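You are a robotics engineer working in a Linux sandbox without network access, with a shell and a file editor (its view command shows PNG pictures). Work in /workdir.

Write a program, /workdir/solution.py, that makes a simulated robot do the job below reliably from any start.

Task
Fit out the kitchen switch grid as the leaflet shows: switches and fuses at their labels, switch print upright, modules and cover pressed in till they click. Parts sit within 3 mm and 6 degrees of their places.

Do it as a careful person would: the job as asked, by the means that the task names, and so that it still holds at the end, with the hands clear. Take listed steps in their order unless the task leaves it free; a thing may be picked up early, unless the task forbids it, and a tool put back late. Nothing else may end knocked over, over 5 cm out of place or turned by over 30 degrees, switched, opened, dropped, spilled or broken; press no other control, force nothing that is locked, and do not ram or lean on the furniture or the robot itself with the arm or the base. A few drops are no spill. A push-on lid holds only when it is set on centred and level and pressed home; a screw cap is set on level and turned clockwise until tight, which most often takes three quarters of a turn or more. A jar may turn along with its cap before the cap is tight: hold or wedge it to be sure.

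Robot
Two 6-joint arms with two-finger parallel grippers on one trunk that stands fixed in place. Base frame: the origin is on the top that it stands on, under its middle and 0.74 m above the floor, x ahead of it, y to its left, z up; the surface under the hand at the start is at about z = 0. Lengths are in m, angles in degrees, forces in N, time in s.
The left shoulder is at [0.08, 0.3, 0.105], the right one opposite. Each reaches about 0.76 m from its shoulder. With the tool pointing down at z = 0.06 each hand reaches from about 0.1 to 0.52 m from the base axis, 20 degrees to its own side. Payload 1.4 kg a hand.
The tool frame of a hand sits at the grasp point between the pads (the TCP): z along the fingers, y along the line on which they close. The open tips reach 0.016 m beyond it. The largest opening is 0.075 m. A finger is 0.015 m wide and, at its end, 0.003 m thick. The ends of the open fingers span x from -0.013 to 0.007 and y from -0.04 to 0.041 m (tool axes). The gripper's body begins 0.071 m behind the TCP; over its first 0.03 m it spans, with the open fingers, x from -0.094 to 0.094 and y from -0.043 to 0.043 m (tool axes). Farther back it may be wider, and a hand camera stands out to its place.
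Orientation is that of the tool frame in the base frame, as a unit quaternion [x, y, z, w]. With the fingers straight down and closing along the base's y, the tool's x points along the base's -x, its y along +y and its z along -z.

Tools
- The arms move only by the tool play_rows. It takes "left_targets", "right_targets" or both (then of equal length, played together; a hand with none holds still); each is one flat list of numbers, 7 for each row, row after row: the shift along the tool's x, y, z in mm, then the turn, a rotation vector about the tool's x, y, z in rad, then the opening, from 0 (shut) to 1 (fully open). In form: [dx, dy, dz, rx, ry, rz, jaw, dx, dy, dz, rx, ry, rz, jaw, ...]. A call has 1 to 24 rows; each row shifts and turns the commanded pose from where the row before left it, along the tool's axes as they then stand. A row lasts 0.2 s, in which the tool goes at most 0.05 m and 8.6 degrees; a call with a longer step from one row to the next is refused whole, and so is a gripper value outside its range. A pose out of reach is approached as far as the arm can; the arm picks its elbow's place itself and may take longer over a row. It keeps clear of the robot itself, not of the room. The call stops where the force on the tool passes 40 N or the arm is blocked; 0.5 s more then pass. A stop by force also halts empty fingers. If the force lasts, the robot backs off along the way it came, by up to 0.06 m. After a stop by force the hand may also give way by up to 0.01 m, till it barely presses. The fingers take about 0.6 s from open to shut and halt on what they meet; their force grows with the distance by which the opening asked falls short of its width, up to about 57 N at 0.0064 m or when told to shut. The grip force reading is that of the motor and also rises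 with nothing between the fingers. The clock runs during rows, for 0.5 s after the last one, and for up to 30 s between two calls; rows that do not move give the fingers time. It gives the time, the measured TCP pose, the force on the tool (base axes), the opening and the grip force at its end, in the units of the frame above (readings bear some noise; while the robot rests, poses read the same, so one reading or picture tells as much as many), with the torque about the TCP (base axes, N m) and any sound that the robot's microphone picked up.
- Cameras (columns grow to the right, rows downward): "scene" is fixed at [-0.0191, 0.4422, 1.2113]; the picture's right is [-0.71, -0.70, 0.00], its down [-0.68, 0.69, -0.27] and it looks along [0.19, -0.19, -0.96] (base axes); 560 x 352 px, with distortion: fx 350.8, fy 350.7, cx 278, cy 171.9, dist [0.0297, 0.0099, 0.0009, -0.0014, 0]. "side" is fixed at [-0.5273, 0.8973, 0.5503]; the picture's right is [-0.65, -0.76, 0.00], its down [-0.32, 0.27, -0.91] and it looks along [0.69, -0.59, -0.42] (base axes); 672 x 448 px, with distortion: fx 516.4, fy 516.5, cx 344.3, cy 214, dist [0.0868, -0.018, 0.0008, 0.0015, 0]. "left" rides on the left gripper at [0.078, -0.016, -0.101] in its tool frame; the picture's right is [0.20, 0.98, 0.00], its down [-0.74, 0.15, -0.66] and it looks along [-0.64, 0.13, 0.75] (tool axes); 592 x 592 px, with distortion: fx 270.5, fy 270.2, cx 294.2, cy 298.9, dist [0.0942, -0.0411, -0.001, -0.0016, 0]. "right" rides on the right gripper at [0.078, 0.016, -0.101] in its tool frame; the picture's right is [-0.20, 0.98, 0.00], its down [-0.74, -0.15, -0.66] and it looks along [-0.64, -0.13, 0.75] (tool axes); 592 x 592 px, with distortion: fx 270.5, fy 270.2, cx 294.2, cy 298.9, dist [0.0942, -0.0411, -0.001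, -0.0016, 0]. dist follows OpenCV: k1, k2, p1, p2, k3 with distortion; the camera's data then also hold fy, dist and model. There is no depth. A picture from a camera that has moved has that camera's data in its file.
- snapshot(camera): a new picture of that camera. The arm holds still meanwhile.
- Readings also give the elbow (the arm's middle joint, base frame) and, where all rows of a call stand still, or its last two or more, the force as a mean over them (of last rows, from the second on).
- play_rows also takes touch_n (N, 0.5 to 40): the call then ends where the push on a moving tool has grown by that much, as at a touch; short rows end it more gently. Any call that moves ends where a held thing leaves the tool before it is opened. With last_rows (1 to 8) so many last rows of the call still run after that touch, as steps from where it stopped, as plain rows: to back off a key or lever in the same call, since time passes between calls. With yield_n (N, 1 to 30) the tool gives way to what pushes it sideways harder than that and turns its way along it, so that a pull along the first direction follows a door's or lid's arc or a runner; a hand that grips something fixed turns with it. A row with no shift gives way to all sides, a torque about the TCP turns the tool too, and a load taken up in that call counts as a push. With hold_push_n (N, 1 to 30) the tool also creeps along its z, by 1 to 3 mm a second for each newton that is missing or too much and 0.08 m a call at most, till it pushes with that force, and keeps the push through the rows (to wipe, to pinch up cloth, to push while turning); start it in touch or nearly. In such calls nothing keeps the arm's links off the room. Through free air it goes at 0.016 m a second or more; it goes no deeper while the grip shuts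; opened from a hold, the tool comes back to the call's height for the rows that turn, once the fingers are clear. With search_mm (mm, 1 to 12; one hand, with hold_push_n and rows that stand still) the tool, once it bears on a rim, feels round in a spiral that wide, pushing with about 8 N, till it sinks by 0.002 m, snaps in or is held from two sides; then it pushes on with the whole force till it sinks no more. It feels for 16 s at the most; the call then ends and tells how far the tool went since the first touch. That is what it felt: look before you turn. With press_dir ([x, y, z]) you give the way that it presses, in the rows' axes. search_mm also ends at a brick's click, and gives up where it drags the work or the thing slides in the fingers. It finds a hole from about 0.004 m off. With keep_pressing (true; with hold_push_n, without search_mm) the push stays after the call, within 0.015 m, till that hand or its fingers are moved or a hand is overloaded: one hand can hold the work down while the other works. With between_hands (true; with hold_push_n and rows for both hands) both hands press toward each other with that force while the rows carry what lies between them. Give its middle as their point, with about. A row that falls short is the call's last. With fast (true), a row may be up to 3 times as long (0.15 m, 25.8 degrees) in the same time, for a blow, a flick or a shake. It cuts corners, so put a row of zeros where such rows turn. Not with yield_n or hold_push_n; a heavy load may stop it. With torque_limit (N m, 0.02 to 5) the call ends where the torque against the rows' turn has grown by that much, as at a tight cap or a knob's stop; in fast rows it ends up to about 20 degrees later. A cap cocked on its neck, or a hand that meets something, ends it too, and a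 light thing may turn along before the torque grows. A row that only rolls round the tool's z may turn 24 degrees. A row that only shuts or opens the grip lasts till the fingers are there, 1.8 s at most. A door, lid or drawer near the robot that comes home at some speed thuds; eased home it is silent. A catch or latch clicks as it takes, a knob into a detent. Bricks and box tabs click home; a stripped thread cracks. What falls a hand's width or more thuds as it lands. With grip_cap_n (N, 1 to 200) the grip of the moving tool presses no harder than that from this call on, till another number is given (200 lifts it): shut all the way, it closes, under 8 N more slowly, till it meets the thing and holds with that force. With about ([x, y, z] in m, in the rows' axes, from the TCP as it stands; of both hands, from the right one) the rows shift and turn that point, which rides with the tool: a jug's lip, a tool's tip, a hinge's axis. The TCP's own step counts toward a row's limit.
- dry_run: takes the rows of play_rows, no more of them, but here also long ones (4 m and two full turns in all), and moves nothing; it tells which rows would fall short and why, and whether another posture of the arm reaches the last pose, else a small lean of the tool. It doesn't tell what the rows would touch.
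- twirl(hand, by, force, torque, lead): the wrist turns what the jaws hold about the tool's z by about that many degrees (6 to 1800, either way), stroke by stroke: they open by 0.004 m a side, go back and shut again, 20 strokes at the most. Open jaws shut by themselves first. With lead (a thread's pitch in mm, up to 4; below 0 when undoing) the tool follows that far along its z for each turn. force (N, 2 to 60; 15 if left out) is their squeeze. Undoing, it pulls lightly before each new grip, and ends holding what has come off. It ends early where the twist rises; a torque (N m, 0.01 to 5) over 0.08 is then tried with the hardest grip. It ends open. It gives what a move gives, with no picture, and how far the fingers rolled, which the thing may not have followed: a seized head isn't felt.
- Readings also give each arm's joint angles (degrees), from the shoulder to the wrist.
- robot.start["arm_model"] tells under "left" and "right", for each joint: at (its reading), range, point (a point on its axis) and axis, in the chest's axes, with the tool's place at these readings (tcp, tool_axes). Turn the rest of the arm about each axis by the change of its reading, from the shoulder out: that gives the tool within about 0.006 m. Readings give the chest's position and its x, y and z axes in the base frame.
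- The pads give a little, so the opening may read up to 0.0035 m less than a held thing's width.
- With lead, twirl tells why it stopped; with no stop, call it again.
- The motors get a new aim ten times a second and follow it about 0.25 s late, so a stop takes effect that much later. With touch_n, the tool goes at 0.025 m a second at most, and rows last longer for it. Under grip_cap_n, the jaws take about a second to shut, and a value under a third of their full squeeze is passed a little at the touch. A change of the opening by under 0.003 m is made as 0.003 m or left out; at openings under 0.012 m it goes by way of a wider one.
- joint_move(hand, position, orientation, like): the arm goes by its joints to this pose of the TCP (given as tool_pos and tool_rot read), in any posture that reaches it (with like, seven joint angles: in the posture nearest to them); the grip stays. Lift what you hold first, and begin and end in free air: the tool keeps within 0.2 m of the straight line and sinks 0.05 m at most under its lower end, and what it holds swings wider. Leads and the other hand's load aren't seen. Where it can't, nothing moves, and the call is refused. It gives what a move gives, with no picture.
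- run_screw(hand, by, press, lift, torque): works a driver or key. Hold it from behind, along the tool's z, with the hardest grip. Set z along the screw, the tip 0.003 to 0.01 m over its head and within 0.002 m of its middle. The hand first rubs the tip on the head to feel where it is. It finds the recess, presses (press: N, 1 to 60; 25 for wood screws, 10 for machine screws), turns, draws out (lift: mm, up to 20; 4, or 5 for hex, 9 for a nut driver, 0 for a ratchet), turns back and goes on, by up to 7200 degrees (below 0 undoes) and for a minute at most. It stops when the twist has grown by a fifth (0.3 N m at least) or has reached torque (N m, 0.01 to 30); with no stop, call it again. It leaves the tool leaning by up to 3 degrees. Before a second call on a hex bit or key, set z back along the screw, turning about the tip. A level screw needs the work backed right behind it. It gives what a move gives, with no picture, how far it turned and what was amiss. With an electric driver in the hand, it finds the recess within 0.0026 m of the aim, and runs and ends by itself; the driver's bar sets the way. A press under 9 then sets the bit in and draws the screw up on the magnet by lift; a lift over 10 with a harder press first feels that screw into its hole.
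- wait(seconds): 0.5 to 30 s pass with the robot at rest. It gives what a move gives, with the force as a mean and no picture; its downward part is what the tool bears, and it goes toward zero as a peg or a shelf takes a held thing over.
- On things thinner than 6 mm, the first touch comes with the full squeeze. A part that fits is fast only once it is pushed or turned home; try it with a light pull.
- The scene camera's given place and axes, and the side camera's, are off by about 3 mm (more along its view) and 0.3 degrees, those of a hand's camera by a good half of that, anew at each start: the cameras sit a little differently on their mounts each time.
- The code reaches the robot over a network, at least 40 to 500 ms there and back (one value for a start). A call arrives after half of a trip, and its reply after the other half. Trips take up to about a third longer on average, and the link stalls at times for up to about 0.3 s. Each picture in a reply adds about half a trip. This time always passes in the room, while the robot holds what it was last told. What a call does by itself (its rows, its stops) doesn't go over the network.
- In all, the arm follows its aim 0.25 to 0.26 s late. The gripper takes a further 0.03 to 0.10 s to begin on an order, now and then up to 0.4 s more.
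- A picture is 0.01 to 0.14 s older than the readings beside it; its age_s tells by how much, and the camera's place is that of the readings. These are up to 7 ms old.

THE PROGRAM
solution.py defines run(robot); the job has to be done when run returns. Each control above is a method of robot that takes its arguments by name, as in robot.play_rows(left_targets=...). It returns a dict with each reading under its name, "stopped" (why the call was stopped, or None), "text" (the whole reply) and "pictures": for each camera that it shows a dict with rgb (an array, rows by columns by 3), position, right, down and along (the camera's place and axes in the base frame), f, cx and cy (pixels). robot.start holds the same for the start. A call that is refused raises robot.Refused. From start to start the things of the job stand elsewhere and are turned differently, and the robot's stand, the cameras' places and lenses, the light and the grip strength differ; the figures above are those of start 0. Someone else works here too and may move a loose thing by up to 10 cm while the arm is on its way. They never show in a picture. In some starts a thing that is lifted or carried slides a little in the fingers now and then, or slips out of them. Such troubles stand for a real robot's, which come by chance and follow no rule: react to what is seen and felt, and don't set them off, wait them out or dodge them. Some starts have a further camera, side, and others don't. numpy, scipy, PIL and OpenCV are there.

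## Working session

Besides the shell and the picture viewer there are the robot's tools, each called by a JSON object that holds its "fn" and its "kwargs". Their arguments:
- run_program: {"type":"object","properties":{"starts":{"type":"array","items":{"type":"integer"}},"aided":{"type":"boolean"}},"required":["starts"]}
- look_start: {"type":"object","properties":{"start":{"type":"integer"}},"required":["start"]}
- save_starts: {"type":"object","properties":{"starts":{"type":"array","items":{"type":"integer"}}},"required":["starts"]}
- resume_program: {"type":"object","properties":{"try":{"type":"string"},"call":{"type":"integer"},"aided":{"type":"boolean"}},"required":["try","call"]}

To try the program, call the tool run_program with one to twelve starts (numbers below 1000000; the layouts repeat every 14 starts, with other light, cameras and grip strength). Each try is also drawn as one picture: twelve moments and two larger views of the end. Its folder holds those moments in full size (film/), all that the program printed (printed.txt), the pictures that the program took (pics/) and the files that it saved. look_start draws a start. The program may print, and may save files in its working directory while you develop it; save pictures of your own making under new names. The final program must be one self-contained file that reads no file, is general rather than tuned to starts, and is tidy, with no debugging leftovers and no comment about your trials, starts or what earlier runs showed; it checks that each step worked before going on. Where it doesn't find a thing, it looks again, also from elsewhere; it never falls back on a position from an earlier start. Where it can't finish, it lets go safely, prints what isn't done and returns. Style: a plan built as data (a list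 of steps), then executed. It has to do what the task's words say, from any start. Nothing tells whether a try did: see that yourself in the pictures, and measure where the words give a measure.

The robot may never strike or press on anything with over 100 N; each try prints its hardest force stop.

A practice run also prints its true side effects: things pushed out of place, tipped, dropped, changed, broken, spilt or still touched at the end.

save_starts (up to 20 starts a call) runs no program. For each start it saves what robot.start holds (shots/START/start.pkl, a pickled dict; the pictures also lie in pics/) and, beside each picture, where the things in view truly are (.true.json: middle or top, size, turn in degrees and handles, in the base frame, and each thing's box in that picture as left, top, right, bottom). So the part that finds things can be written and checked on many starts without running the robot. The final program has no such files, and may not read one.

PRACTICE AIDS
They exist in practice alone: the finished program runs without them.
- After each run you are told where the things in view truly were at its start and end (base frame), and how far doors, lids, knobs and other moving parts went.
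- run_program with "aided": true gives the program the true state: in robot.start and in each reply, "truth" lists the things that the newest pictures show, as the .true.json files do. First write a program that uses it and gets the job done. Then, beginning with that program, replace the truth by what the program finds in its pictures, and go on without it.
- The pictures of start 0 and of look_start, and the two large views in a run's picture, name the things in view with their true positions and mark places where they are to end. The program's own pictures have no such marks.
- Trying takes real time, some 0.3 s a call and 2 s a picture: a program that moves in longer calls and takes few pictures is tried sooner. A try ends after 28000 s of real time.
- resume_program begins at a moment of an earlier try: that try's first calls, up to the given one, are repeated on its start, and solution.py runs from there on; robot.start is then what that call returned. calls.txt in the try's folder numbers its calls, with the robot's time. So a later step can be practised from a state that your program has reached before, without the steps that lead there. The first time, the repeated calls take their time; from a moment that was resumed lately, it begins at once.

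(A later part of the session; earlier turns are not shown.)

View /workdir/w/m0.png

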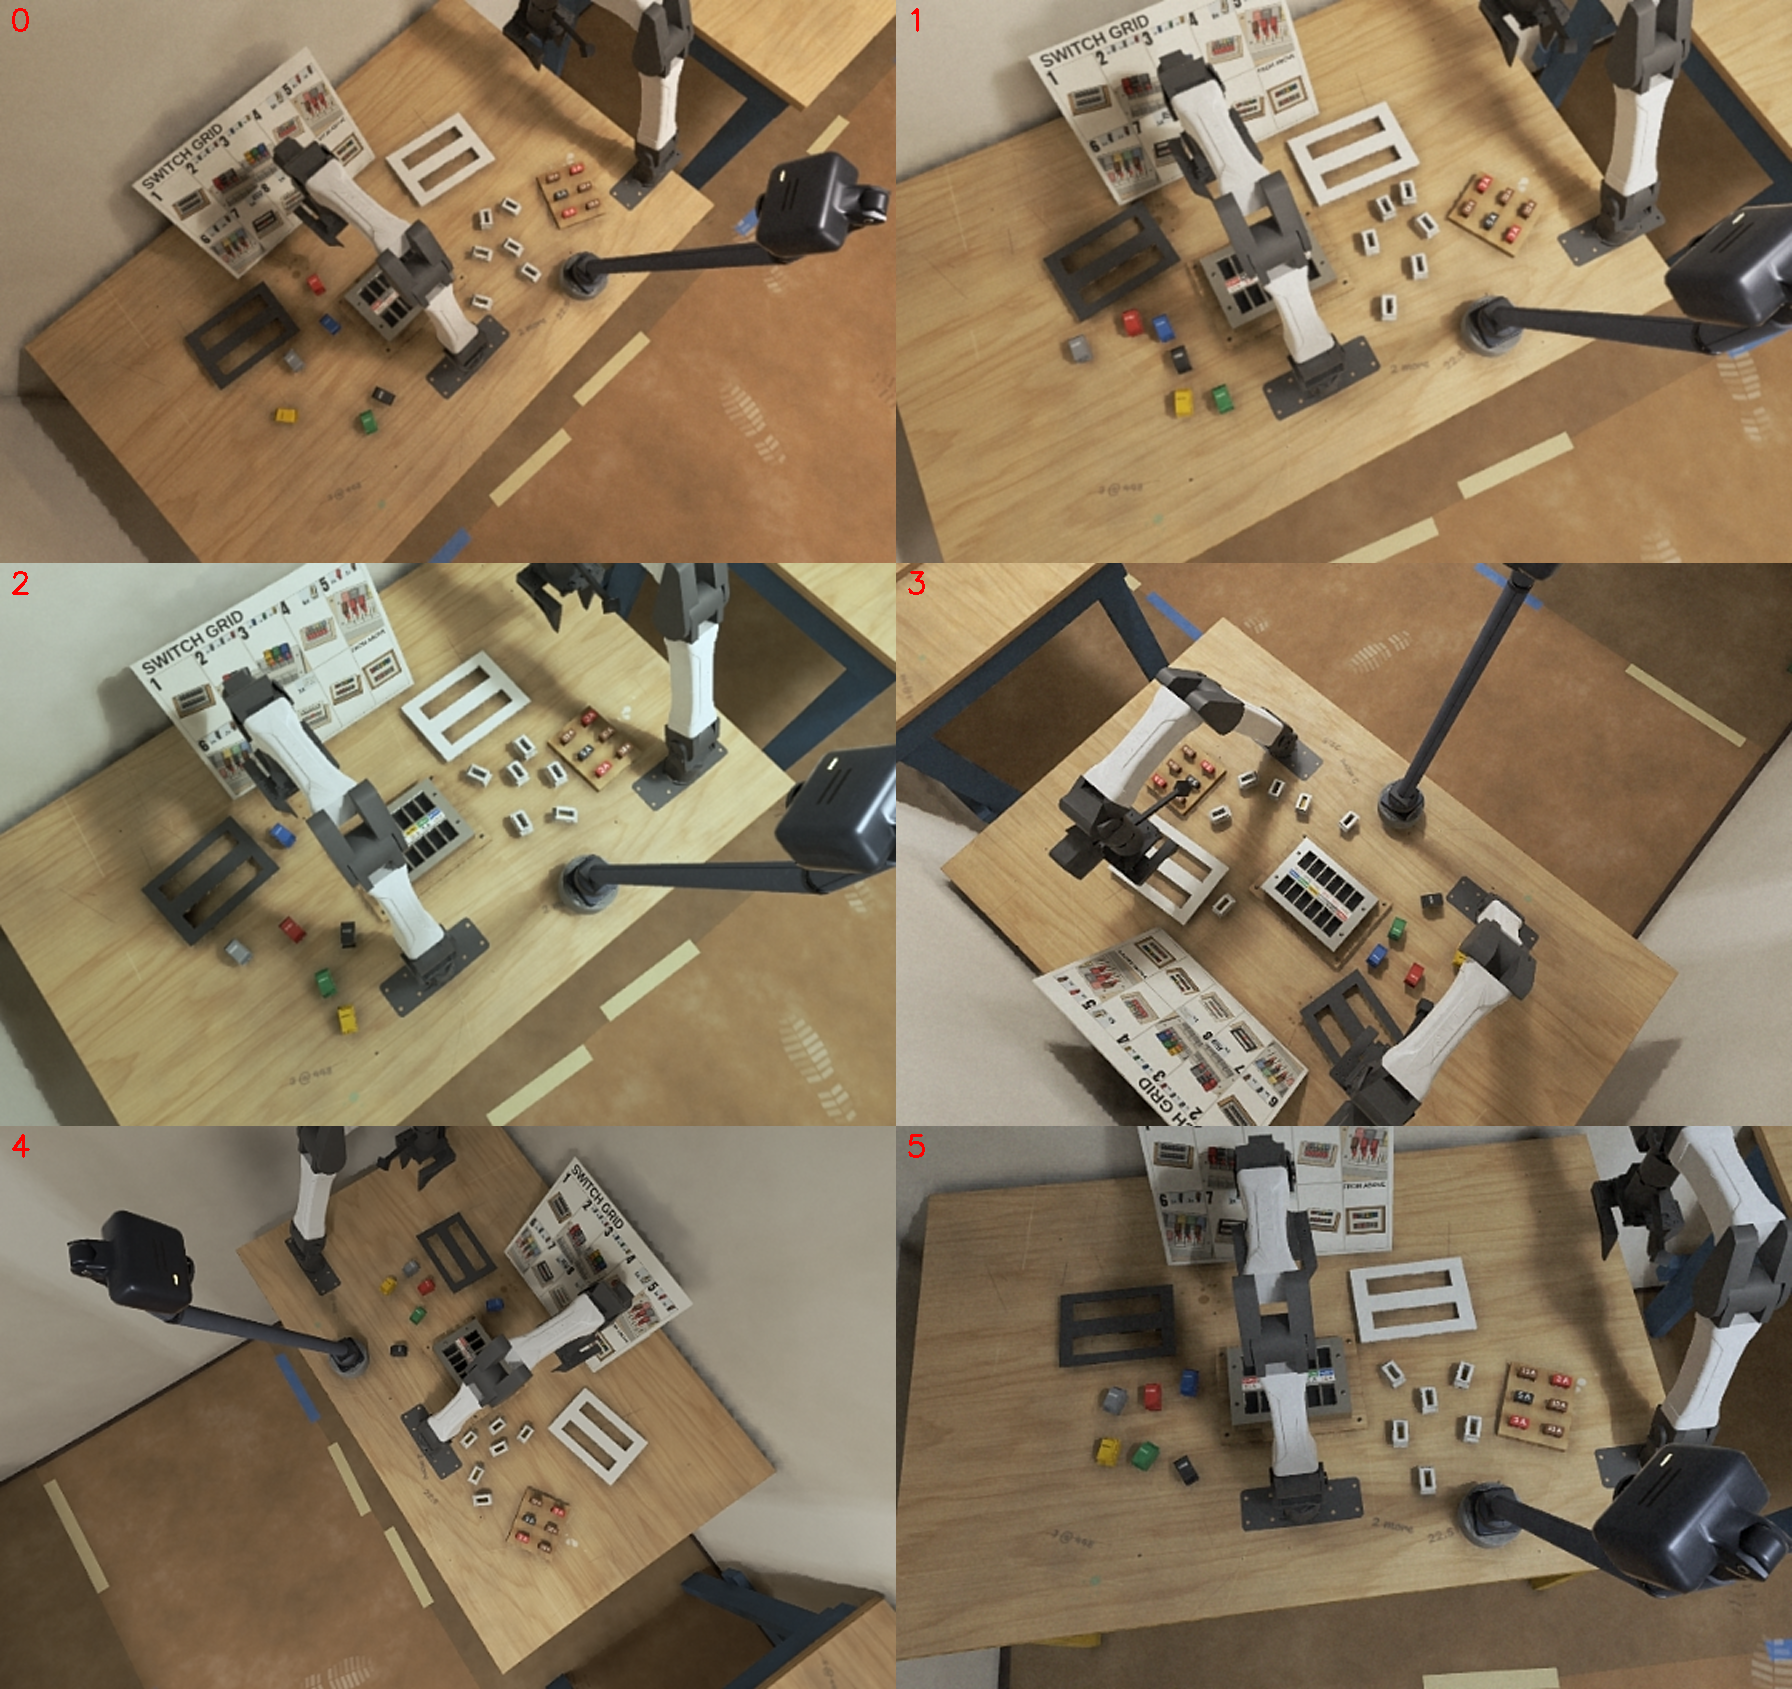

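View /workdir/w/m1.png

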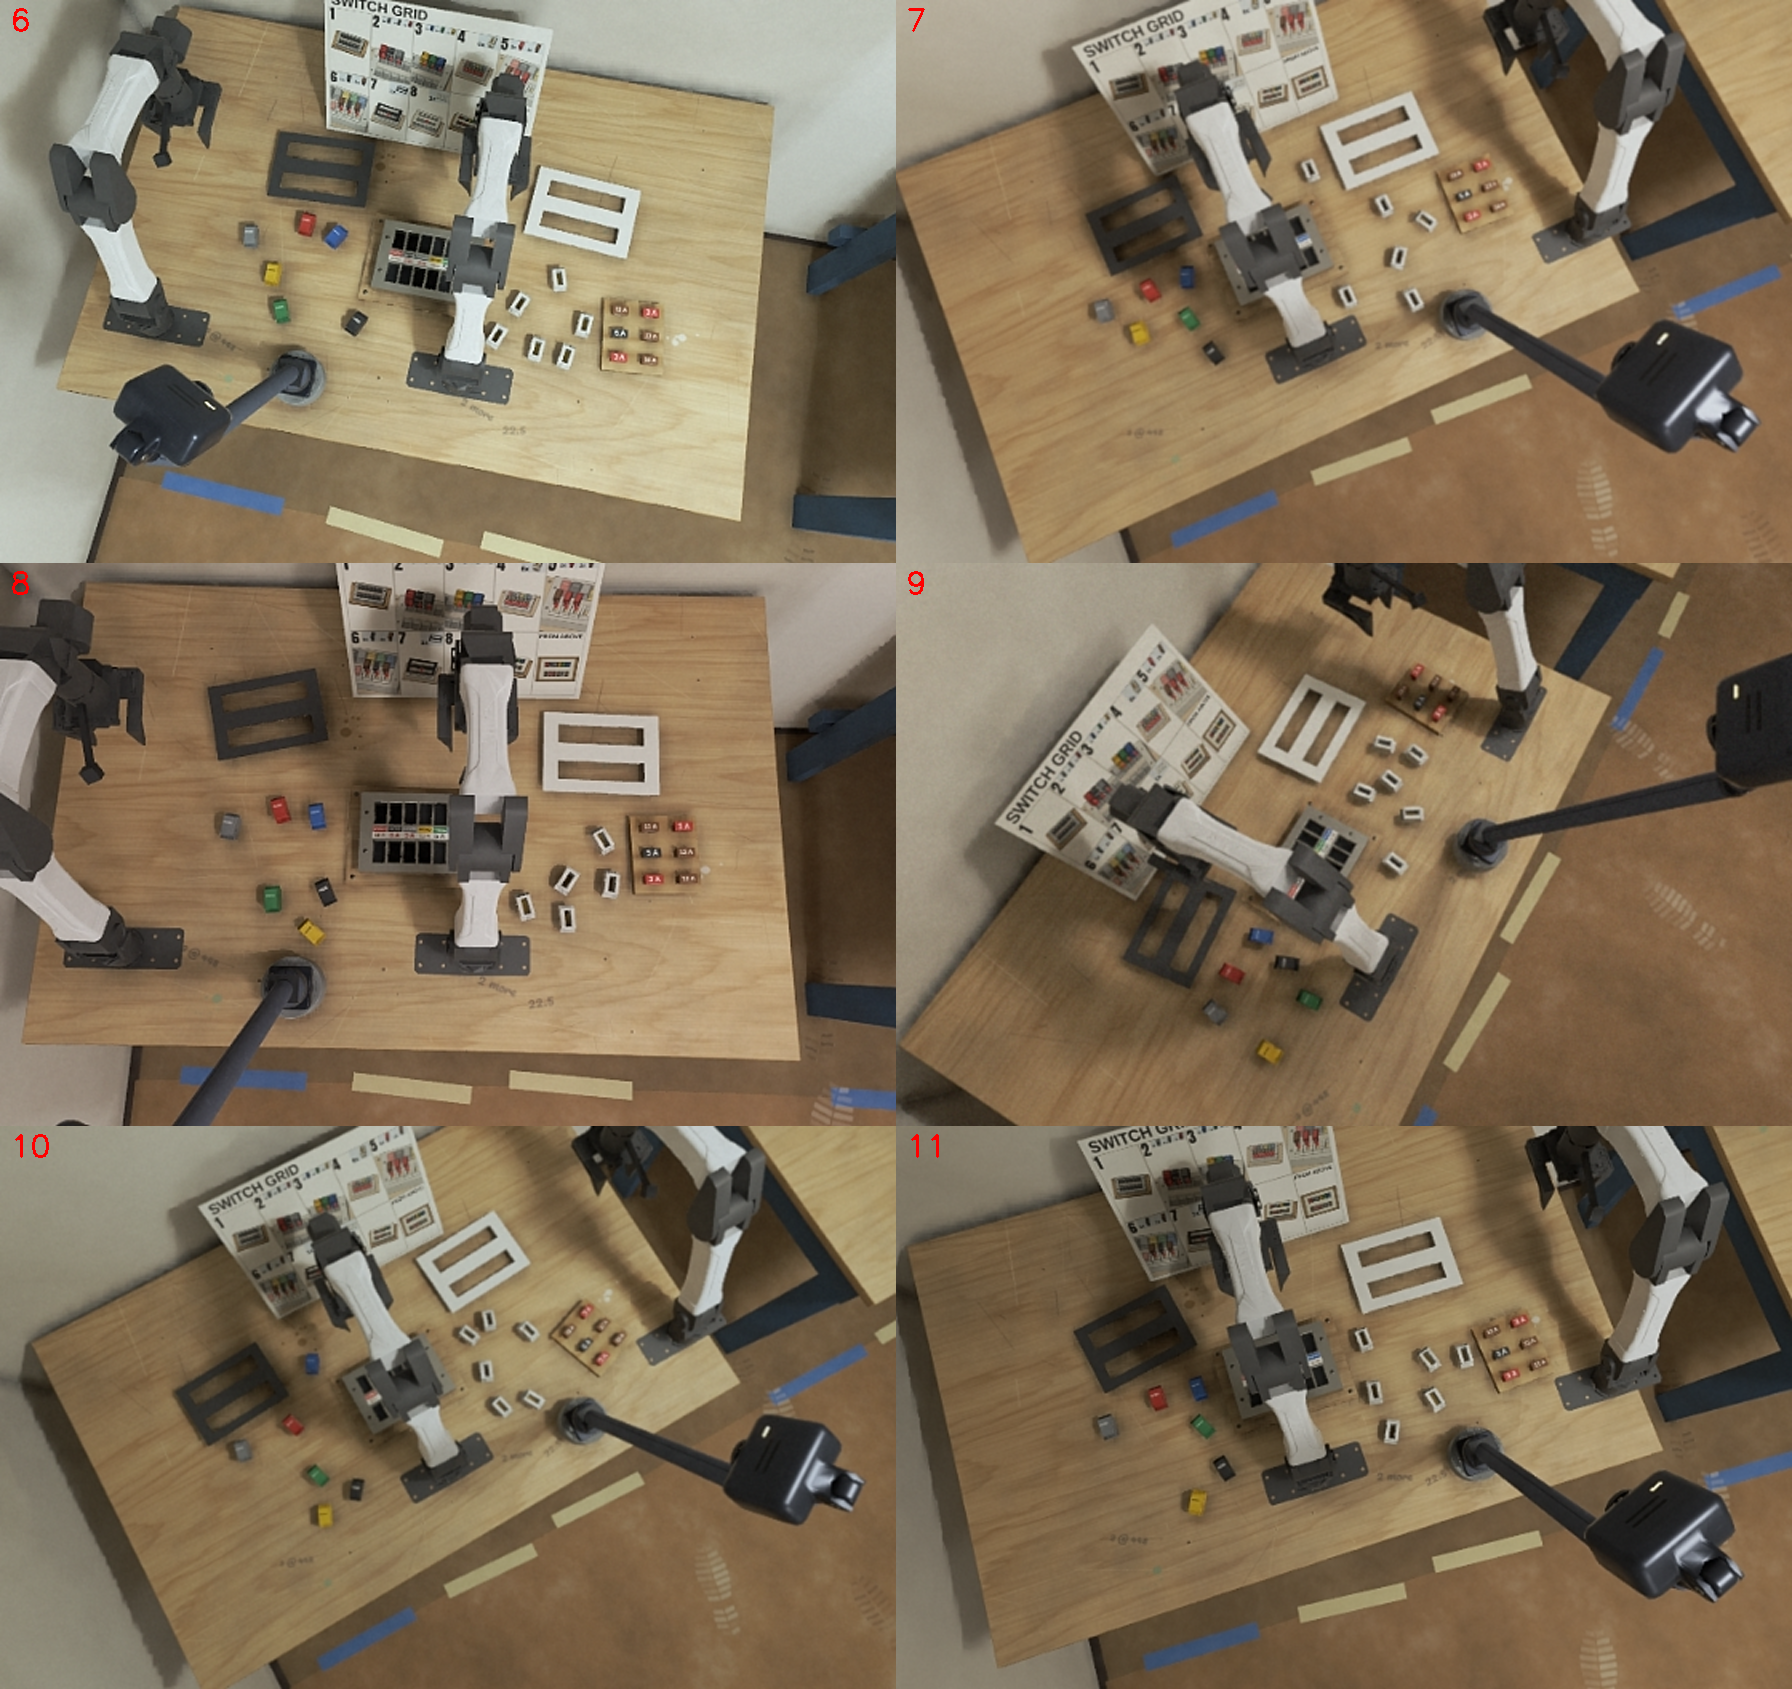

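View /workdir/w/m2.png

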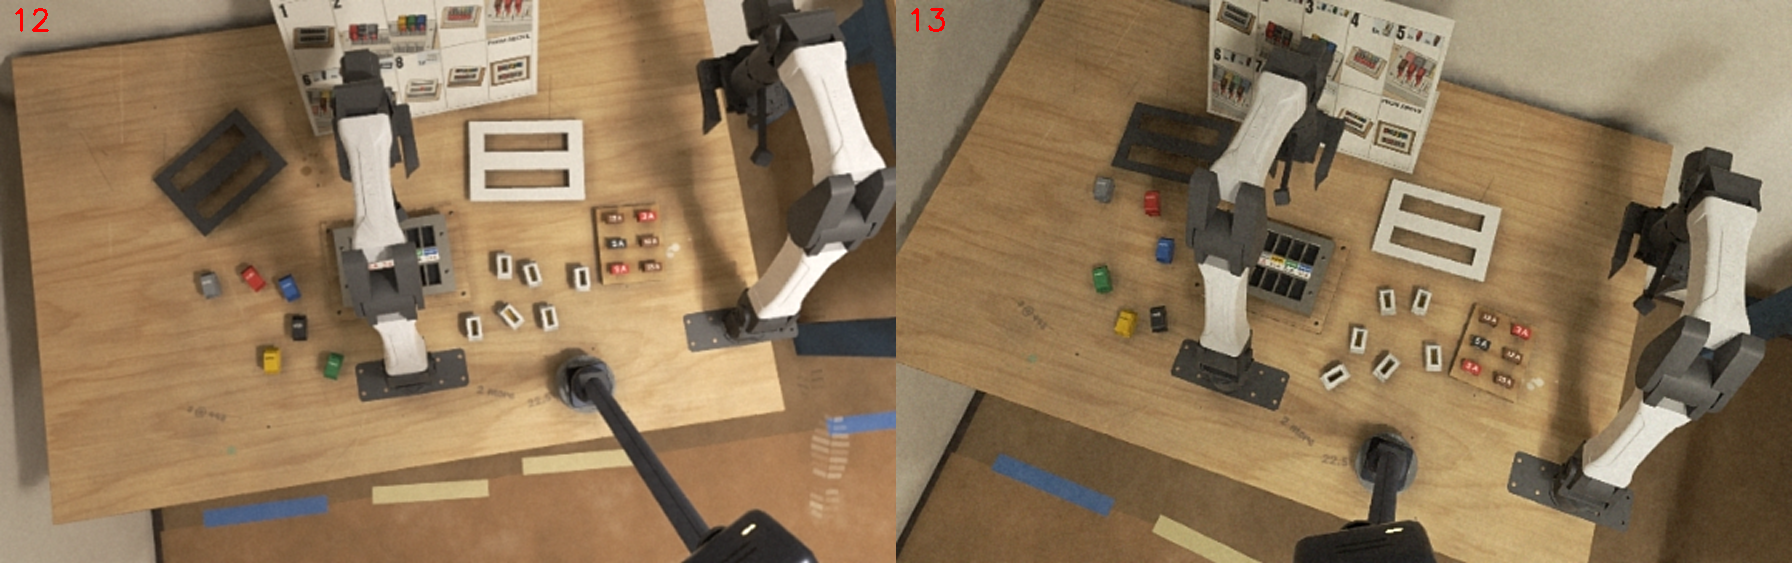

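```bash
cd /workdir; python3 -c "
import json,glob
for s in range(14):
    seen={}
    for f in glob.glob(f'shots/{s}/pics/*.true.json'):
        j=json.load(open(f))
        for t in j['things']:
            seen[(t['name'],tuple(t['centre']))]=t
    print(s, ' | '.join(f\"{k[0].replace(' switch module','').replace(' amp fuse carrier','').replace('fuse module','fm')} {k[1][0]:.2f},{k[1][1]:.2f},{t['yaw']:.0f}\" for k,t in sorted(seen.items())))
    for k,t in seen.items():
        if not any(w in k[0] for w in ['module','carrier','locking']): print('    ',t)
"
```

```text
0 five 0.16,-0.11,155 | fridge 0.11,0.54,-113 | fm 0.09,0.08,-81 | fm 0.12,0.20,-62 | fm 0.16,0.06,-78 | hob 0.13,0.48,-70 | hood 0.31,0.57,-93 | locking frame 0.43,0.61,-96 | microwave 0.24,0.65,-51 | oven 0.40,0.42,-103 | thirteen 0.10,-0.14,155 | thirteen 0.14,-0.16,155 | thirteen 0.20,-0.12,155 | three 0.12,-0.09,155 | three 0.18,-0.18,155 | washer 0.32,0.46,-87
1 five 0.17,-0.10,-151 | fridge 0.10,0.46,-94 | fm 0.11,0.14,-118 | fm 0.15,0.06,-110 | fm 0.22,0.01,-81 | hob 0.19,0.50,-95 | hood 0.29,0.64,-93 | locking frame 0.42,0.54,-82 | microwave 0.12,0.52,-111 | oven 0.29,0.55,-98 | thirteen 0.16,-0.17,-151 | thirteen 0.20,-0.15,-151 | thirteen 0.21,-0.08,-151 | three 0.13,-0.12,-151 | three 0.24,-0.13,-151 | washer 0.26,0.51,-91
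2 five 0.19,-0.17,-176 | fridge 0.15,0.46,-105 | fm 0.12,-0.06,-45 | fm 0.16,0.01,-101 | fm 0.20,-0.10,-99 | hob 0.19,0.39,-124 | hood 0.29,0.55,-78 | locking frame 0.43,0.52,-84 | microwave 0.08,0.47,-114 | oven 0.26,0.46,-81 | thirteen 0.15,-0.23,-176 | thirteen 0.20,-0.23,-176 | thirteen 0.24,-0.16,-176 | three 0.15,-0.17,-176 | three 0.24,-0.22,-176 | washer 0.42,0.37,-77
3 five 0.26,-0.38,-178 | fridge 0.21,0.17,-74 | fm 0.10,-0.06,-91 | fm 0.14,-0.16,-67 | fm 0.18,-0.29,-114 | hob 0.12,0.18,-132 | hood 0.28,0.33,-103 | locking frame 0.42,0.24,-103 | microwave 0.17,0.30,-71 | oven 0.26,0.25,-80 | thirteen 0.22,-0.43,-178 | thirteen 0.26,-0.43,-178 | thirteen 0.31,-0.38,-178 | three 0.22,-0.38,-178 | three 0.31,-0.43,-178 | washer 0.28,0.17,-86
4 five 0.15,-0.60,-147 | fridge 0.22,0.00,-72 | fm 0.09,-0.50,-118 | fm 0.11,-0.44,-63 | fm 0.14,-0.35,-79 | hob 0.12,-0.06,-124 | hood 0.28,0.12,-89 | locking frame 0.41,0.10,-92 | microwave 0.19,0.12,-74 | oven 0.28,0.06,-93 | thirteen 0.15,-0.67,-147 | thirteen 0.18,-0.65,-147 | thirteen 0.19,-0.57,-147 | three 0.11,-0.62,-147 | three 0.22,-0.62,-147 | washer 0.41,-0.09,-118
5 five 0.19,-0.09,159 | fridge 0.17,0.55,-128 | fm 0.07,0.09,-94 | fm 0.15,0.00,-107 | fm 0.16,0.12,-97 | hob 0.13,0.48,-65 | hood 0.27,0.60,-115 | locking frame 0.42,0.59,-90 | microwave 0.18,0.61,-108 | oven 0.27,0.53,-93 | thirteen 0.13,-0.13,159 | thirteen 0.17,-0.15,159 | thirteen 0.23,-0.11,159 | three 0.15,-0.08,159 | three 0.21,-0.16,159 | washer 0.29,0.47,-103
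6 five 0.20,-0.58,-175 | fridge 0.12,0.06,-68 | fm 0.13,-0.49,-99 | fm 0.14,-0.43,-96 | fm 0.15,-0.36,-111 | hob 0.12,-0.09,-114 | hood 0.26,0.16,-79 | locking frame 0.42,0.05,-87 | microwave 0.19,0.10,-87 | oven 0.30,0.05,-92 | thirteen 0.15,-0.65,-175 | thirteen 0.20,-0.64,-175 | thirteen 0.24,-0.58,-175 | three 0.15,-0.59,-175 | three 0.25,-0.64,-175 | washer 0.29,-0.01,-120
7 five 0.22,-0.10,176 | fridge 0.22,0.51,-78 | fm 0.07,0.08,-88 | fm 0.13,0.20,-90 | fm 0.16,0.07,-128 | hob 0.14,0.49,-76 | hood 0.30,0.65,-99 | locking frame 0.43,0.52,-89 | microwave 0.23,0.60,-94 | oven 0.30,0.56,-83 | thirteen 0.17,-0.16,176 | thirteen 0.22,-0.16,176 | thirteen 0.27,-0.10,176 | three 0.18,-0.10,176 | three 0.26,-0.16,176 | washer 0.30,0.48,-111
8 five 0.24,-0.61,-178 | fridge 0.15,0.05,-85 | fm 0.12,-0.46,-86 | fm 0.14,-0.39,-74 | fm 0.18,-0.54,-98 | hob 0.16,-0.04,-65 | hood 0.27,0.13,-100 | locking frame 0.49,0.08,-77 | microwave 0.09,-0.02,-40 | oven 0.30,0.04,-72 | thirteen 0.20,-0.67,-178 | thirteen 0.24,-0.67,-178 | thirteen 0.29,-0.60,-178 | three 0.19,-0.61,-178 | three 0.29,-0.66,-178 | washer 0.29,-0.02,-78
9 five 0.25,-0.22,175 | fridge 0.14,0.42,-86 | fm 0.13,0.12,-99 | fm 0.15,0.01,-58 | fm 0.20,-0.11,-101 | hob 0.21,0.38,-67 | hood 0.28,0.52,-102 | locking frame 0.43,0.42,-83 | microwave 0.16,0.53,-92 | oven 0.29,0.45,-87 | thirteen 0.20,-0.27,175 | thirteen 0.24,-0.28,175 | thirteen 0.29,-0.22,175 | three 0.20,-0.21,175 | three 0.29,-0.28,175 | washer 0.28,0.36,-70
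10 five 0.14,-0.09,-161 | fridge 0.18,0.54,-75 | fm 0.09,0.07,-61 | fm 0.11,0.13,-77 | fm 0.20,0.12,-113 | hob 0.11,0.49,-128 | hood 0.31,0.66,-100 | locking frame 0.43,0.62,-86 | microwave 0.10,0.57,-114 | oven 0.30,0.54,-74 | thirteen 0.11,-0.16,-161 | thirteen 0.16,-0.15,-161 | thirteen 0.18,-0.08,-161 | three 0.10,-0.11,-161 | three 0.20,-0.13,-161 | washer 0.40,0.44,-121
11 five 0.17,-0.11,-177 | fridge 0.21,0.48,-63 | fm 0.09,0.14,-115 | fm 0.12,0.04,-76 | fm 0.19,-0.04,-93 | hob 0.12,0.46,-75 | hood 0.26,0.65,-89 | locking frame 0.42,0.56,-78 | microwave 0.07,0.53,-116 | oven 0.29,0.55,-89 | thirteen 0.13,-0.17,-177 | thirteen 0.17,-0.17,-177 | thirteen 0.21,-0.11,-177 | three 0.12,-0.11,-177 | three 0.22,-0.17,-177 | washer 0.28,0.47,-88
12 five 0.24,-0.10,176 | fridge 0.10,0.43,-114 | fm 0.12,0.04,-87 | fm 0.13,0.18,-92 | fm 0.14,0.11,-55 | hob 0.17,0.48,-96 | hood 0.27,0.63,-84 | locking frame 0.48,0.59,-56 | microwave 0.12,0.54,-97 | oven 0.27,0.55,-59 | thirteen 0.19,-0.15,176 | thirteen 0.23,-0.16,176 | thirteen 0.28,-0.10,176 | three 0.19,-0.10,176 | three 0.28,-0.16,176 | washer 0.25,0.49,-73
13 five 0.24,-0.09,176 | fridge 0.14,0.57,-57 | fm 0.11,0.12,-130 | fm 0.15,0.05,-113 | fm 0.20,-0.02,-71 | hob 0.11,0.45,-62 | hood 0.30,0.64,-81 | locking frame 0.43,0.56,-86 | microwave 0.08,0.50,-88 | oven 0.31,0.55,-69 | thirteen 0.19,-0.15,176 | thirteen 0.24,-0.15,176 | thirteen 0.29,-0.10,176 | three 0.20,-0.09,176 | three 0.28,-0.15,176 | washer 0.23,0.49,-78
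```

{"fn": "look_start", "kwargs": {"start": 3}}

```text
t: 0.0
left_tool_pos: [0.3975, 0.2959, 0.125]
left_tool_rot: [-0.001, 1.0, -0.003, -0.002]
left_contact_force: [1.0, 0.1, 0.3]
left_wrist_torque: [0.02, 0.0, -0.02]
left_opening: 0.075
left_finger_force: 0.0
left_joint angles: [0.5, 24.9, 0.0, 74.2, 81.1, 89.7, 0.6]
left_elbow: [0.1911, 0.2988, 0.345]
right_tool_pos: [0.3952, -0.2962, 0.1258]
right_tool_rot: [0.002, 1.0, 0.003, -0.009]
right_contact_force: [-0.6, 0.0, 0.3]
right_wrist_torque: [0.02, -0.01, -0.04]
right_opening: 0.075
right_finger_force: 0.0
right_joint angles: [0.4, 25.2, 0.0, 73.7, 82.2, 89.7, 0.7]
right_elbow: [0.1919, -0.2991, 0.3439]
chest position: [-0.0001, 0.0001, 0.1051]
chest axes: [[1.0, 0.0, 0.0], [0.0, 1.0, 0.0], [0.0, 0.0, 1.0]]
pictures: runs/002_start3/pics/000_scene.png, runs/002_start3/pics/000_right.png, runs/002_start3/pics/000_left.png, runs/002_start3/pics/000_side.png
```

View /workdir/runs/002_start3/pics/000_scene.png

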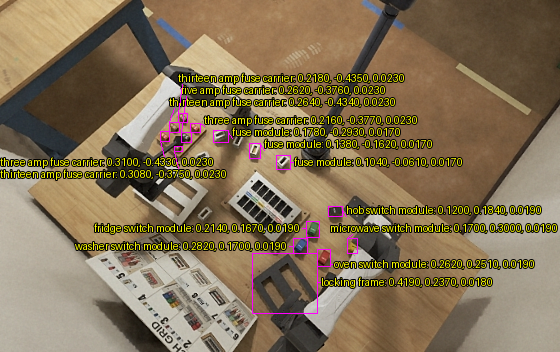

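```bash
cd /workdir; cat > solution.py <<'EOF'
import numpy as np, pickle, time, os, sys
from scipy.spatial.transform import Rotation as Rot

def brief(r, h='left'):
    print('t',r['t'], r['stopped'], r[h+'_tool_pos'], r[h+'_tool_rot'], r[h+'_contact_force'], r[h+'_joint angles'], list(r.get('pictures',{}).keys()))

def run(robot):
    print(os.getcwd(), os.listdir('.'), [a for a in dir(robot) if not a.startswith('__')])
    print(robot.start.keys())
    log=[]
    def snap(c):
        t=time.time(); r=robot.snapshot(camera=c); log.append(r); print('snap',c,time.time()-t, r.keys()); return r
    def jm(p,R,h='left'):
        t=time.time()
        try:
            r=robot.joint_move(hand=h,position=[float(x) for x in p],orientation=[float(x) for x in Rot.from_matrix(R).as_quat()])
        except robot.Refused as e:
            print('refused',p,e); return
        print('jm',p,time.time()-t); brief(r,h); log.append(r); return r
    D=np.diag([-1.,1,-1])
    def ori(yaw,pitch=0):
        return Rot.from_euler('z',yaw,degrees=True).as_matrix()@Rot.from_euler('y',pitch,degrees=True).as_matrix()@D
    t=time.time()
    r=robot.play_rows(left_targets=[0,0,-30,0,0,0,1]*2); print(time.time()-t); print(r['text']); brief(r)
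    r=robot.play_rows(left_targets=[0,0,0,0,0,0,1]*1); brief(r)
    r=robot.play_rows(left_targets=[0,0,0,0,0,0,1]*1); brief(r)
    print(robot.dry_run(left_targets=[0,0,-300,0,0,0,1])['text'])
    for y in (0.40,0.30,0.20):
        r=jm([0.50,y,0.13],ori(0,-15)); snap('left')
    print(r['text'])
    for y in (0.20,0.30,0.40):
        jm([0.55,y,0.21],ori(0,-15)); snap('left')
    jm([0.30,0.29,0.16],ori(0,15)); snap('left')
    jm([0.26,0.29,0.09],ori(0,0)); snap('left')
    jm([0.28,0.29,0.09],ori(0,30)); snap('left')
    jm([0.32,0.46,0.1],ori(0,0)); snap('left')
    jm([0.32,0.46,0.06],ori(0,0)); snap('left')
    jm([0.32,0.46,0.06],ori(90,0)); snap('left')
    jm([0.435,0.607,0.1],ori(0,0)); snap('left')
    jm([0.3,0.3,0.15],ori(0,0))
    jm([0.17,0.07,0.08],ori(-60,0)); snap('left')
    jm([0.3,0.3,0.15],ori(0,0))
    jm([0.16,-0.12,0.08],ori(60,0),'right'); snap('right')
    jm([0.36,0.0,0.1],ori(45,0),'right'); snap('right')
    snap('scene')
    pickle.dump(log,open('log.pkl','wb'))
EOF
```

```text
(no output)
```

{"fn": "run_program", "kwargs": {"starts": [0], "aided": true}}

```text
start 0: the program ran to its end; ended at 28 s after 39 calls; force stops 0; side effects: none; picture: runs/003_start0/film.png
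truly, at the start (base frame, m): thirteen amp fuse carrier middle [0.137, -0.158, 0.023], turned 155.0 degrees; three amp fuse carrier middle [0.12, -0.086, 0.023], turned 155.0 degrees; three amp fuse carrier middle [0.179, -0.178, 0.023], turned 155.0 degrees; thirteen amp fuse carrier middle [0.204, -0.125, 0.023], turned 155.0 degrees; five amp fuse carrier middle [0.162, -0.106, 0.023], turned 155.0 degrees; thirteen amp fuse carrier middle [0.096, -0.139, 0.023], turned 155.0 degrees; locking frame middle [0.435, 0.607, 0.018], turned -96.0 degrees; oven switch module middle [0.404, 0.425, 0.019], turned -103.0 degrees; hob switch module middle [0.126, 0.485, 0.019], turned -70.0 degrees; hood switch module middle [0.313, 0.568, 0.019], turned -93.0 degrees; microwave switch module middle [0.239, 0.651, 0.019], turned -51.0 degrees; fridge switch module middle [0.109, 0.542, 0.019], turned -113.0 degrees; washer switch module middle [0.317, 0.462, 0.019], turned -87.0 degrees; fuse module middle [0.119, 0.2, 0.017], turned -62.0 degrees; fuse module middle [0.156, 0.06, 0.017], turned -78.0 degrees; fuse module middle [0.09, 0.076, 0.017], turned -81.0 degrees
truly, at the end (base frame, m): thirteen amp fuse carrier middle [0.137, -0.158, 0.023], turned 155.0 degrees; three amp fuse carrier middle [0.12, -0.086, 0.023], turned 155.0 degrees; three amp fuse carrier middle [0.179, -0.178, 0.023], turned 155.0 degrees; thirteen amp fuse carrier middle [0.204, -0.125, 0.023], turned 155.0 degrees; five amp fuse carrier middle [0.162, -0.106, 0.023], turned 155.0 degrees; thirteen amp fuse carrier middle [0.096, -0.139, 0.023], turned 155.0 degrees; locking frame middle [0.435, 0.607, 0.018], turned -96.0 degrees; oven switch module middle [0.404, 0.425, 0.019],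 turned -103.0 degrees; hob switch module middle [0.126, 0.485, 0.019], turned -70.0 degrees; hood switch module middle [0.313, 0.568, 0.019], turned -93.0 degrees; microwave switch module middle [0.239, 0.651, 0.019], turned -51.0 degrees; fridge switch module middle [0.109, 0.542, 0.019], turned -113.0 degrees; washer switch module middle [0.317, 0.462, 0.019], turned -87.0 degrees; fuse module middle [0.119, 0.2, 0.017], turned -62.0 degrees; fuse module middle [0.156, 0.06, 0.017], turned -78.0 degrees; fuse module middle [0.09, 0.076, 0.017], turned -81.0 degrees
ct_keys(['stopped', 'text', 'taken', 'truth', 'pictures'])
jm [0.26, 0.29, 0.09] 1.1736302375793457
t 12.7 None [0.262, 0.2894, 0.0905] [-0.002, 1.0, 0.003, -0.004] [1.5, -0.1, 1.1] [2.6, -4.6, 0.0, 117.0, 68.1, 90.4, 2.8] []
snap left 0.9212005138397217 dict_keys(['stopped', 'text', 'taken', 'truth', 'pictures'])
refused [0.28, 0.29, 0.09] it found no way there; nothing moved
snap left 0.7916274070739746 dict_keys(['stopped', 'text', 'taken', 'truth', 'pictures'])
jm [0.32, 0.46, 0.1] 0.9200685024261475
t 15.2 None [0.319, 0.4585, 0.1006] [-0.002, 1.0, 0.006, 0.001] [-2.9, -2.4, -1.1] [-27.3, 15.0, 0.0, 93.1, 71.4, 90.6, -27.2] []
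snap left 0.8628480434417725 dict_keys(['stopped', 'text', 'taken', 'truth', 'pictures'])
jm [0.32, 0.46, 0.06] 0.7240824699401855
t 16.7 None [0.3209, 0.4613, 0.0653] [-0.003, 1.0, 0.007, 0.003] [-1.0, 0.3, 0.2] [-27.6, 16.7, 0.0, 99.0, 63.7, 90.6, -27.3] []
snap left 0.8023643493652344 dict_keys(['stopped', 'text', 'taken', 'truth', 'pictures'])
jm [0.32, 0.46, 0.06] 1.126767635345459
t 18.6 None [0.3203, 0.4599, 0.0579] [-0.702, 0.712, 0.002, -0.007] [0.5, 1.3, 0.9] [-37.9, 15.3, 0.0, 102.6, 62.8, 90.1, 51.3] []
snap left 1.0381805896759033 dict_keys(['stopped', 'text', 'taken', 'truth', 'pictures'])
refused [0.435, 0.607, 0.1] it found no way there; nothing moved
snap left 0.8162691593170166 dict_keys(['stopped', 'text', 'taken', 'truth', 'pictures'])
jm [0.3, 0.3, 0.15] 0.9611895084381104
t 21.2 None [0.3, 0.3008, 0.1452] [-0.006, 1.0, -0.001, -0.007] [0.1, -0.1, -2.3] [-0.3, 3.4, 0.0, 96.7, 80.7, 89.9, 0.4] []
jm [0.17, 0.07, 0.08] 1.1385467052459717
t 22.9 None [0.1716, 0.0683, 0.0838] [0.501, 0.865, -0.006, 0.004] [0.3, -0.4, 0.4] [63.4, 6.4, 0.0, 107.1, 65.8, 89.6, 3.2] []
snap left 0.8855030536651611 dict_keys(['stopped', 'text', 'taken', 'truth', 'pictures'])
jm [0.3, 0.3, 0.15] 1.2771797180175781
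t 25.1 None [0.3012, 0.2993, 0.1443] [-0.003, 1.0, 0.001, -0.004] [0.9, 0.1, -0.4] [0.1, 3.4, 0.0, 96.8, 80.3, 90.1, 0.5] []
jm [0.16, -0.12, 0.08] 1.2634963989257812
t 26.7 None [0.1613, -0.1182, 0.0803] [-0.498, 0.867, 0.004, -0.004] [2.2, 2.9, 2.1] [60.2, -3.2, 0.0, 118.0, 65.4, 89.4, 0.5] []
snap right 0.8974721431732178 dict_keys(['stopped', 'text', 'taken', 'truth', 'pictures'])
refused [0.36, 0.0, 0.1] it found no way there; nothing moved
snap right 0.8320322036743164 dict_keys(['stopped', 'text', 'taken', 'truth', 'pictures'])
snap scene 0.7015461921691895 dict_keys(['stopped', 'text', 'taken', 'truth', 'pictures'])
```

```bash
cd /workdir; ls runs/003_start0 runs/003_start0/pics; head -c 6000 runs/003_start0/printed.txt; cat runs/003_start0/calls.txt | cut -c1-150 | head -20
```

```text
runs/003_start0:
calls.txt
film
film.png
log.pkl
pics
printed.txt
solution.py

runs/003_start0/pics:
000_left.json
000_left.png
000_right.json
000_right.png
000_scene.json
000_scene.png
000_side.json
000_side.png
006_left.json
006_left.png
009_left.json
009_left.png
011_left.json
011_left.png
013_left.json
013_left.png
015_left.json
015_left.png
017_left.json
017_left.png
019_left.json
019_left.png
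022_left.json
022_left.png
024_left.json
024_left.png
026_left.json
026_left.png
028_left.json
028_left.png
031_left.json
031_left.png
033_left.json
033_left.png
036_left.json
036_left.png
040_right.json
040_right.png
042_right.json
042_right.png
043_scene.json
043_scene.png
/workdir/runs/003_start0 ['.link', 'solution.py', 'printed.txt', 'pics'] ['Refused', '_answer', '_n', 'start']
dict_keys(['stopped', 'text', 't', 'left_tool_pos', 'left_tool_rot', 'left_contact_force', 'left_wrist_torque', 'left_opening', 'left_finger_force', 'left_joint angles', 'left_elbow', 'right_tool_pos', 'right_tool_rot', 'right_contact_force', 'right_wrist_torque', 'right_opening', 'right_finger_force', 'right_joint angles', 'right_elbow', 'chest position', 'chest axes', 'truth', 'pictures', 'arm_model'])
0.5232448577880859
t: 0.9
left_tool_pos: [0.3961, 0.2961, 0.1538]
left_tool_rot: [-0.002, 1.0, -0.003, 0.002]
left_contact_force: [-2.2, 0.3, -1.5]
left_wrist_torque: [0.02, -0.04, 0.0]
left_opening: 0.075
left_finger_force: 0.1
left_joint angles: [0.4, 25.1, 0.0, 67.2, 87.5, 89.6, 0.6]
left_elbow: [0.192, 0.2992, 0.3439]
left hand out of reach, approached as far as the arm can: row 1 (row 1: joint 4 at its end (1 is at the shoulder); short by 0.009 m and 0.0 degrees)
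right_tool_pos: [0.3932, -0.2957, 0.1293]
right_tool_rot: [0.0, 1.0, 0.002, -0.01]
right_contact_force: [-0.2, 0.3, -0.9]
right_wrist_torque: [-0.05, -0.01, 0.01]
right_opening: 0.075
right_finger_force: 0.1
right_joint angles: [0.5, 24.9, 0.0, 73.5, 82.9, 89.7, 0.5]
right_elbow: [0.1909, -0.2988, 0.3451]
left joints allow a turn about the tool's z of: [120.0, -120.0]
chest position: [0.0, 0.0001, 0.1051]
chest axes: [[1.0, 0.0, 0.0], [0.0, 1.0, 0.0], [0.0, 0.0, 1.0]]
t 0.9 None [0.3961, 0.2961, 0.1538] [-0.002, 1.0, -0.003, 0.002] [-2.2, 0.3, -1.5] [0.4, 25.1, 0.0, 67.2, 87.5, 89.6, 0.6] []
t 1.9 None [0.3963, 0.2961, 0.1538] [-0.002, 1.0, -0.003, 0.002] [-1.8, -0.5, -1.5] [0.4, 25.1, 0.0, 67.2, 87.5, 89.6, 0.6] []
t 2.9 None [0.3963, 0.2961, 0.1538] [-0.002, 1.0, -0.003, 0.002] [-2.0, -0.2, -2.4] [0.4, 25.1, 0.0, 67.1, 87.5, 89.6, 0.6] []
left hand would fall short: row 1 (row 1: joint 4 at its end (1 is at the shoulder); short by 0.299 m and 0.0 degrees; no clear posture reaches the last pose from here)
jm [0.5, 0.4, 0.13] 0.6688084602355957
t 4.3 None [0.4959, 0.3985, 0.1326] [-0.002, 0.992, 0.002, 0.126] [-5.1, -1.3, -2.2] [-12.6, 39.0, 0.0, 49.6, 77.2, 87.1, -12.1] []
snap left 0.9552156925201416 dict_keys(['stopped', 'text', 'taken', 'truth', 'pictures'])
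jm [0.5, 0.3, 0.13] 0.7475945949554443
t 5.9 None [0.5002, 0.2997, 0.1244] [0.005, 0.993, -0.004, 0.121] [4.5, -0.5, 2.5] [-0.1, 36.8, 0.0, 55.1, 74.1, 89.5, -0.6] []
snap left 0.9730782508850098 dict_keys(['stopped', 'text', 'taken', 'truth', 'pictures'])
jm [0.5, 0.2, 0.13] 0.7449929714202881
t 7.5 None [0.4998, 0.1998, 0.1343] [0.004, 0.991, -0.005, 0.136] [-6.4, 1.0, -2.8] [12.7, 38.9, 0.0, 49.5, 76.3, 92.7, 11.8] []
snap left 0.7709524631500244 dict_keys(['stopped', 'text', 'taken', 'truth', 'pictures'])
t: 7.5
left_tool_pos: [0.4998, 0.1998, 0.1343]
left_tool_rot: [0.004, 0.991, -0.005, 0.136]
left_contact_force: [-6.4, 1.0, -2.8]
left_wrist_torque: [-0.01, -0.02, -0.02]
left_opening: 0.075
left_finger_force: 0.0
left_joint angles: [12.7, 38.9, 0.0, 49.5, 76.3, 92.7, 11.8]
left_elbow: [0.2409, 0.259, 0.3111]
right_tool_pos: [0.3932, -0.2962, 0.1293]
right_tool_rot: [0.001, 1.0, 0.002, -0.01]
right_contact_force: [1.7, -0.6, 1.3]
right_wrist_torque: [0.01, -0.01, -0.01]
right_opening: 0.075
right_finger_force: 0.1
right_joint angles: [0.4, 24.8, 0.0, 73.5, 82.9, 89.7, 0.5]
right_elbow: [0.1909, -0.2988, 0.3451]
chest position: [0.0, 0.0001, 0.1051]
chest axes: [[1.0, 0.0, 0.0], [0.0, 1.0, 0.0], [0.0, 0.0, 1.0]]
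refused [0.55, 0.2, 0.21] it found no way there; nothing moved
snap left 0.7333519458770752 dict_keys(['stopped', 'text', 'taken', 'truth', 'pictures'])
refused [0.55, 0.3, 0.21] it found no way there; nothing moved
snap left 0.8280880451202393 dict_keys(['stopped', 'text', 'taken', 'truth', 'pictures'])
refused [0.55, 0.4, 0.21] it found no way there; nothing moved
snap left 0.8498263359069824 dict_keys(['stopped', 'text', 'taken', 'truth', 'pictures'])
refused [0.3, 0.29, 0.16] it found no way there; nothing moved
snap left 0.7540390491485596 dict_keys(['stopped', 'text', 'taken', 'truth', 'pictures'])
jm [0.26, 0.29, 0.09] 1.1736302375793457
t 12.7 None [0.262, 0.2894, 0.0905] [-0.002, 1.0, 0.003, -0.004] [1.5, -0.1, 1.1] [2.6, -4.6, 0.0, 117.0, 68.1, 90.4, 2.8] []
snap left 0.9212005138397217 dict_keys(['stopped', 'text', 'taken', 'truth', 'pictures'])
refused [0.28, 0.29, 0.09] it found no way there; nothing moved
snap left 0.7916274070739746 dict_keys(['stopped', 'text', 'taken', 'truth', 'pictures'])
jm [0.32, 0.46, 0.1] 0.9200685024261475
t 15.2 None [0.319, 0.4585, 0.1006] [-0.002, 1.0, 0.006, 0.001] [-2.9, -2.4, -1.1] [-27.3, 15.0, 0.0, 93.1, 71.4, 90.6, -27.2] []
snap left 0.8628480434417725 dict_keys(['stopped', 'text', 'taken', 'truth', 'pictures'])
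jm [0.32, 0.46, 0.06] 0.7240824699401855
t 16.7 None [0.3209, 0.4613, 0.0653] [-0.003, 1.0, 0.007, 0.003] [-1.0, 0.3, 0.2] [-27.6, 16.7, 0.0, 99.0, 63.7, 90.6, -27.3] []
snap left 0.8023643493652344 dict_keys(['stopped', 'text', 'taken', 'truth', 'pictures'])
jm [0.32, 0.46, 0.06] 1.126767635345459
t 18.6 None [0.3203, 0.4599, 0.0579] [-0.702, 0.712, 0.002, -0.007] [0.5, 1.3, 0.9] [-37.9, 15.3, 0.0, 102.6, 62.8, 90.1, 51.3] []
snap left 1.0381805896759033 dict_keys(['stopped', 'text', 'taken', 'truth', 'pictures'])
refused [0.435, 0.607, 0.1] it found no way there; nothing moved
snap left 0.8162691593170166 dict_keys(['stopped', 'text', 'taken', 'truth', 'pictures'])
jm [0.3, 0.3, 0.15] 0.9611895084381104
t 21.2 None [0.3, 0.3008, 0.1452] [-0.006, 1.0, -0.001, -0.007] [0.1, -0.1, -2.3] [-0.3, 3.4, 0.0, 96.7, 80.7, 89.9, 0.4] []
jm [0.17, 0.07, 0.08] 1.1385467052459717
t 22.9 None [0.1716, 0.0683, 0.0838] [0.501, 0.865, -0.006, 0.004] [0.3, -0.4, 0.4] [63.4, 6.4, 0.0, 107.1, 65.8, 89.6, 3.2] []
snap left 0.8855030536651611 dict_keys(['stopped', 'text', 'taken', 'truth', 'pictures'])
jm [0.3, 0.3, 0.15] 1.2771797180175781
t 25.1 None [0.3012, 0.2993, 0.1443] [-0.003, 1.0, 0.001, -0.004] [01 0.9 s play_rows
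2 1.9 s play_rows
3 2.9 s play_rows
4 3.1 s dry_run
5 4.3 s joint_move
6 4.6 s snapshot
7 5.9 s joint_move
8 6.2 s snapshot
9 7.5 s joint_move
10 7.8 s snapshot
11 8.5 s snapshot
12 9.2 s snapshot
13 10.1 s snapshot
14 10.8 s snapshot
15 12.7 s joint_move
16 13.0 s snapshot
17 13.7 s snapshot
18 15.2 s joint_move
19 15.5 s snapshot
20 16.7 s joint_move
```

```bash
cd /workdir; cat > w/show.py <<'EOF'
import sys,cv2,numpy as np
# usage: show.py out cols scale rot files...   file may have @x0,y0,x1,y1 crop
out,cols,sc,rot=sys.argv[1],int(sys.argv[2]),float(sys.argv[3]),int(sys.argv[4])
ims=[]
for f in sys.argv[5:]:
    c=None
    if '@' in f: f,c=f.split('@'); c=list(map(int,c.split(',')))
    im=cv2.imread(f)
    if c: im=im[c[1]:c[3],c[0]:c[2]]
    if rot: im=im[::-1,::-1]
    im=cv2.resize(im,None,fx=sc,fy=sc,interpolation=cv2.INTER_CUBIC if sc>1 else cv2.INTER_AREA)
    cv2.putText(im,f.split('/')[-1][:-4],(3,14),0,.5,(0,255,255),1)
    ims.append(im)
H=max(i.shape[0] for i in ims);W=max(i.shape[1] for i in ims)
rows=(len(ims)+cols-1)//cols
o=np.zeros((rows*H,cols*W,3),np.uint8)
for k,i in enumerate(ims): o[k//cols*H:k//cols*H+i.shape[0],k%cols*W:k%cols*W+i.shape[1]]=i
cv2.imwrite(out,o)
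EOF
P=runs/003_start0/pics; python3 w/show.py w/a.png 3 1 1 $P/006_left.png $P/009_left.png $P/011_left.png $P/022_left.png $P/028_left.png $P/031_left.png $P/036_left.png $P/040_right.png $P/026_left.png
```

```text
(no output)
```

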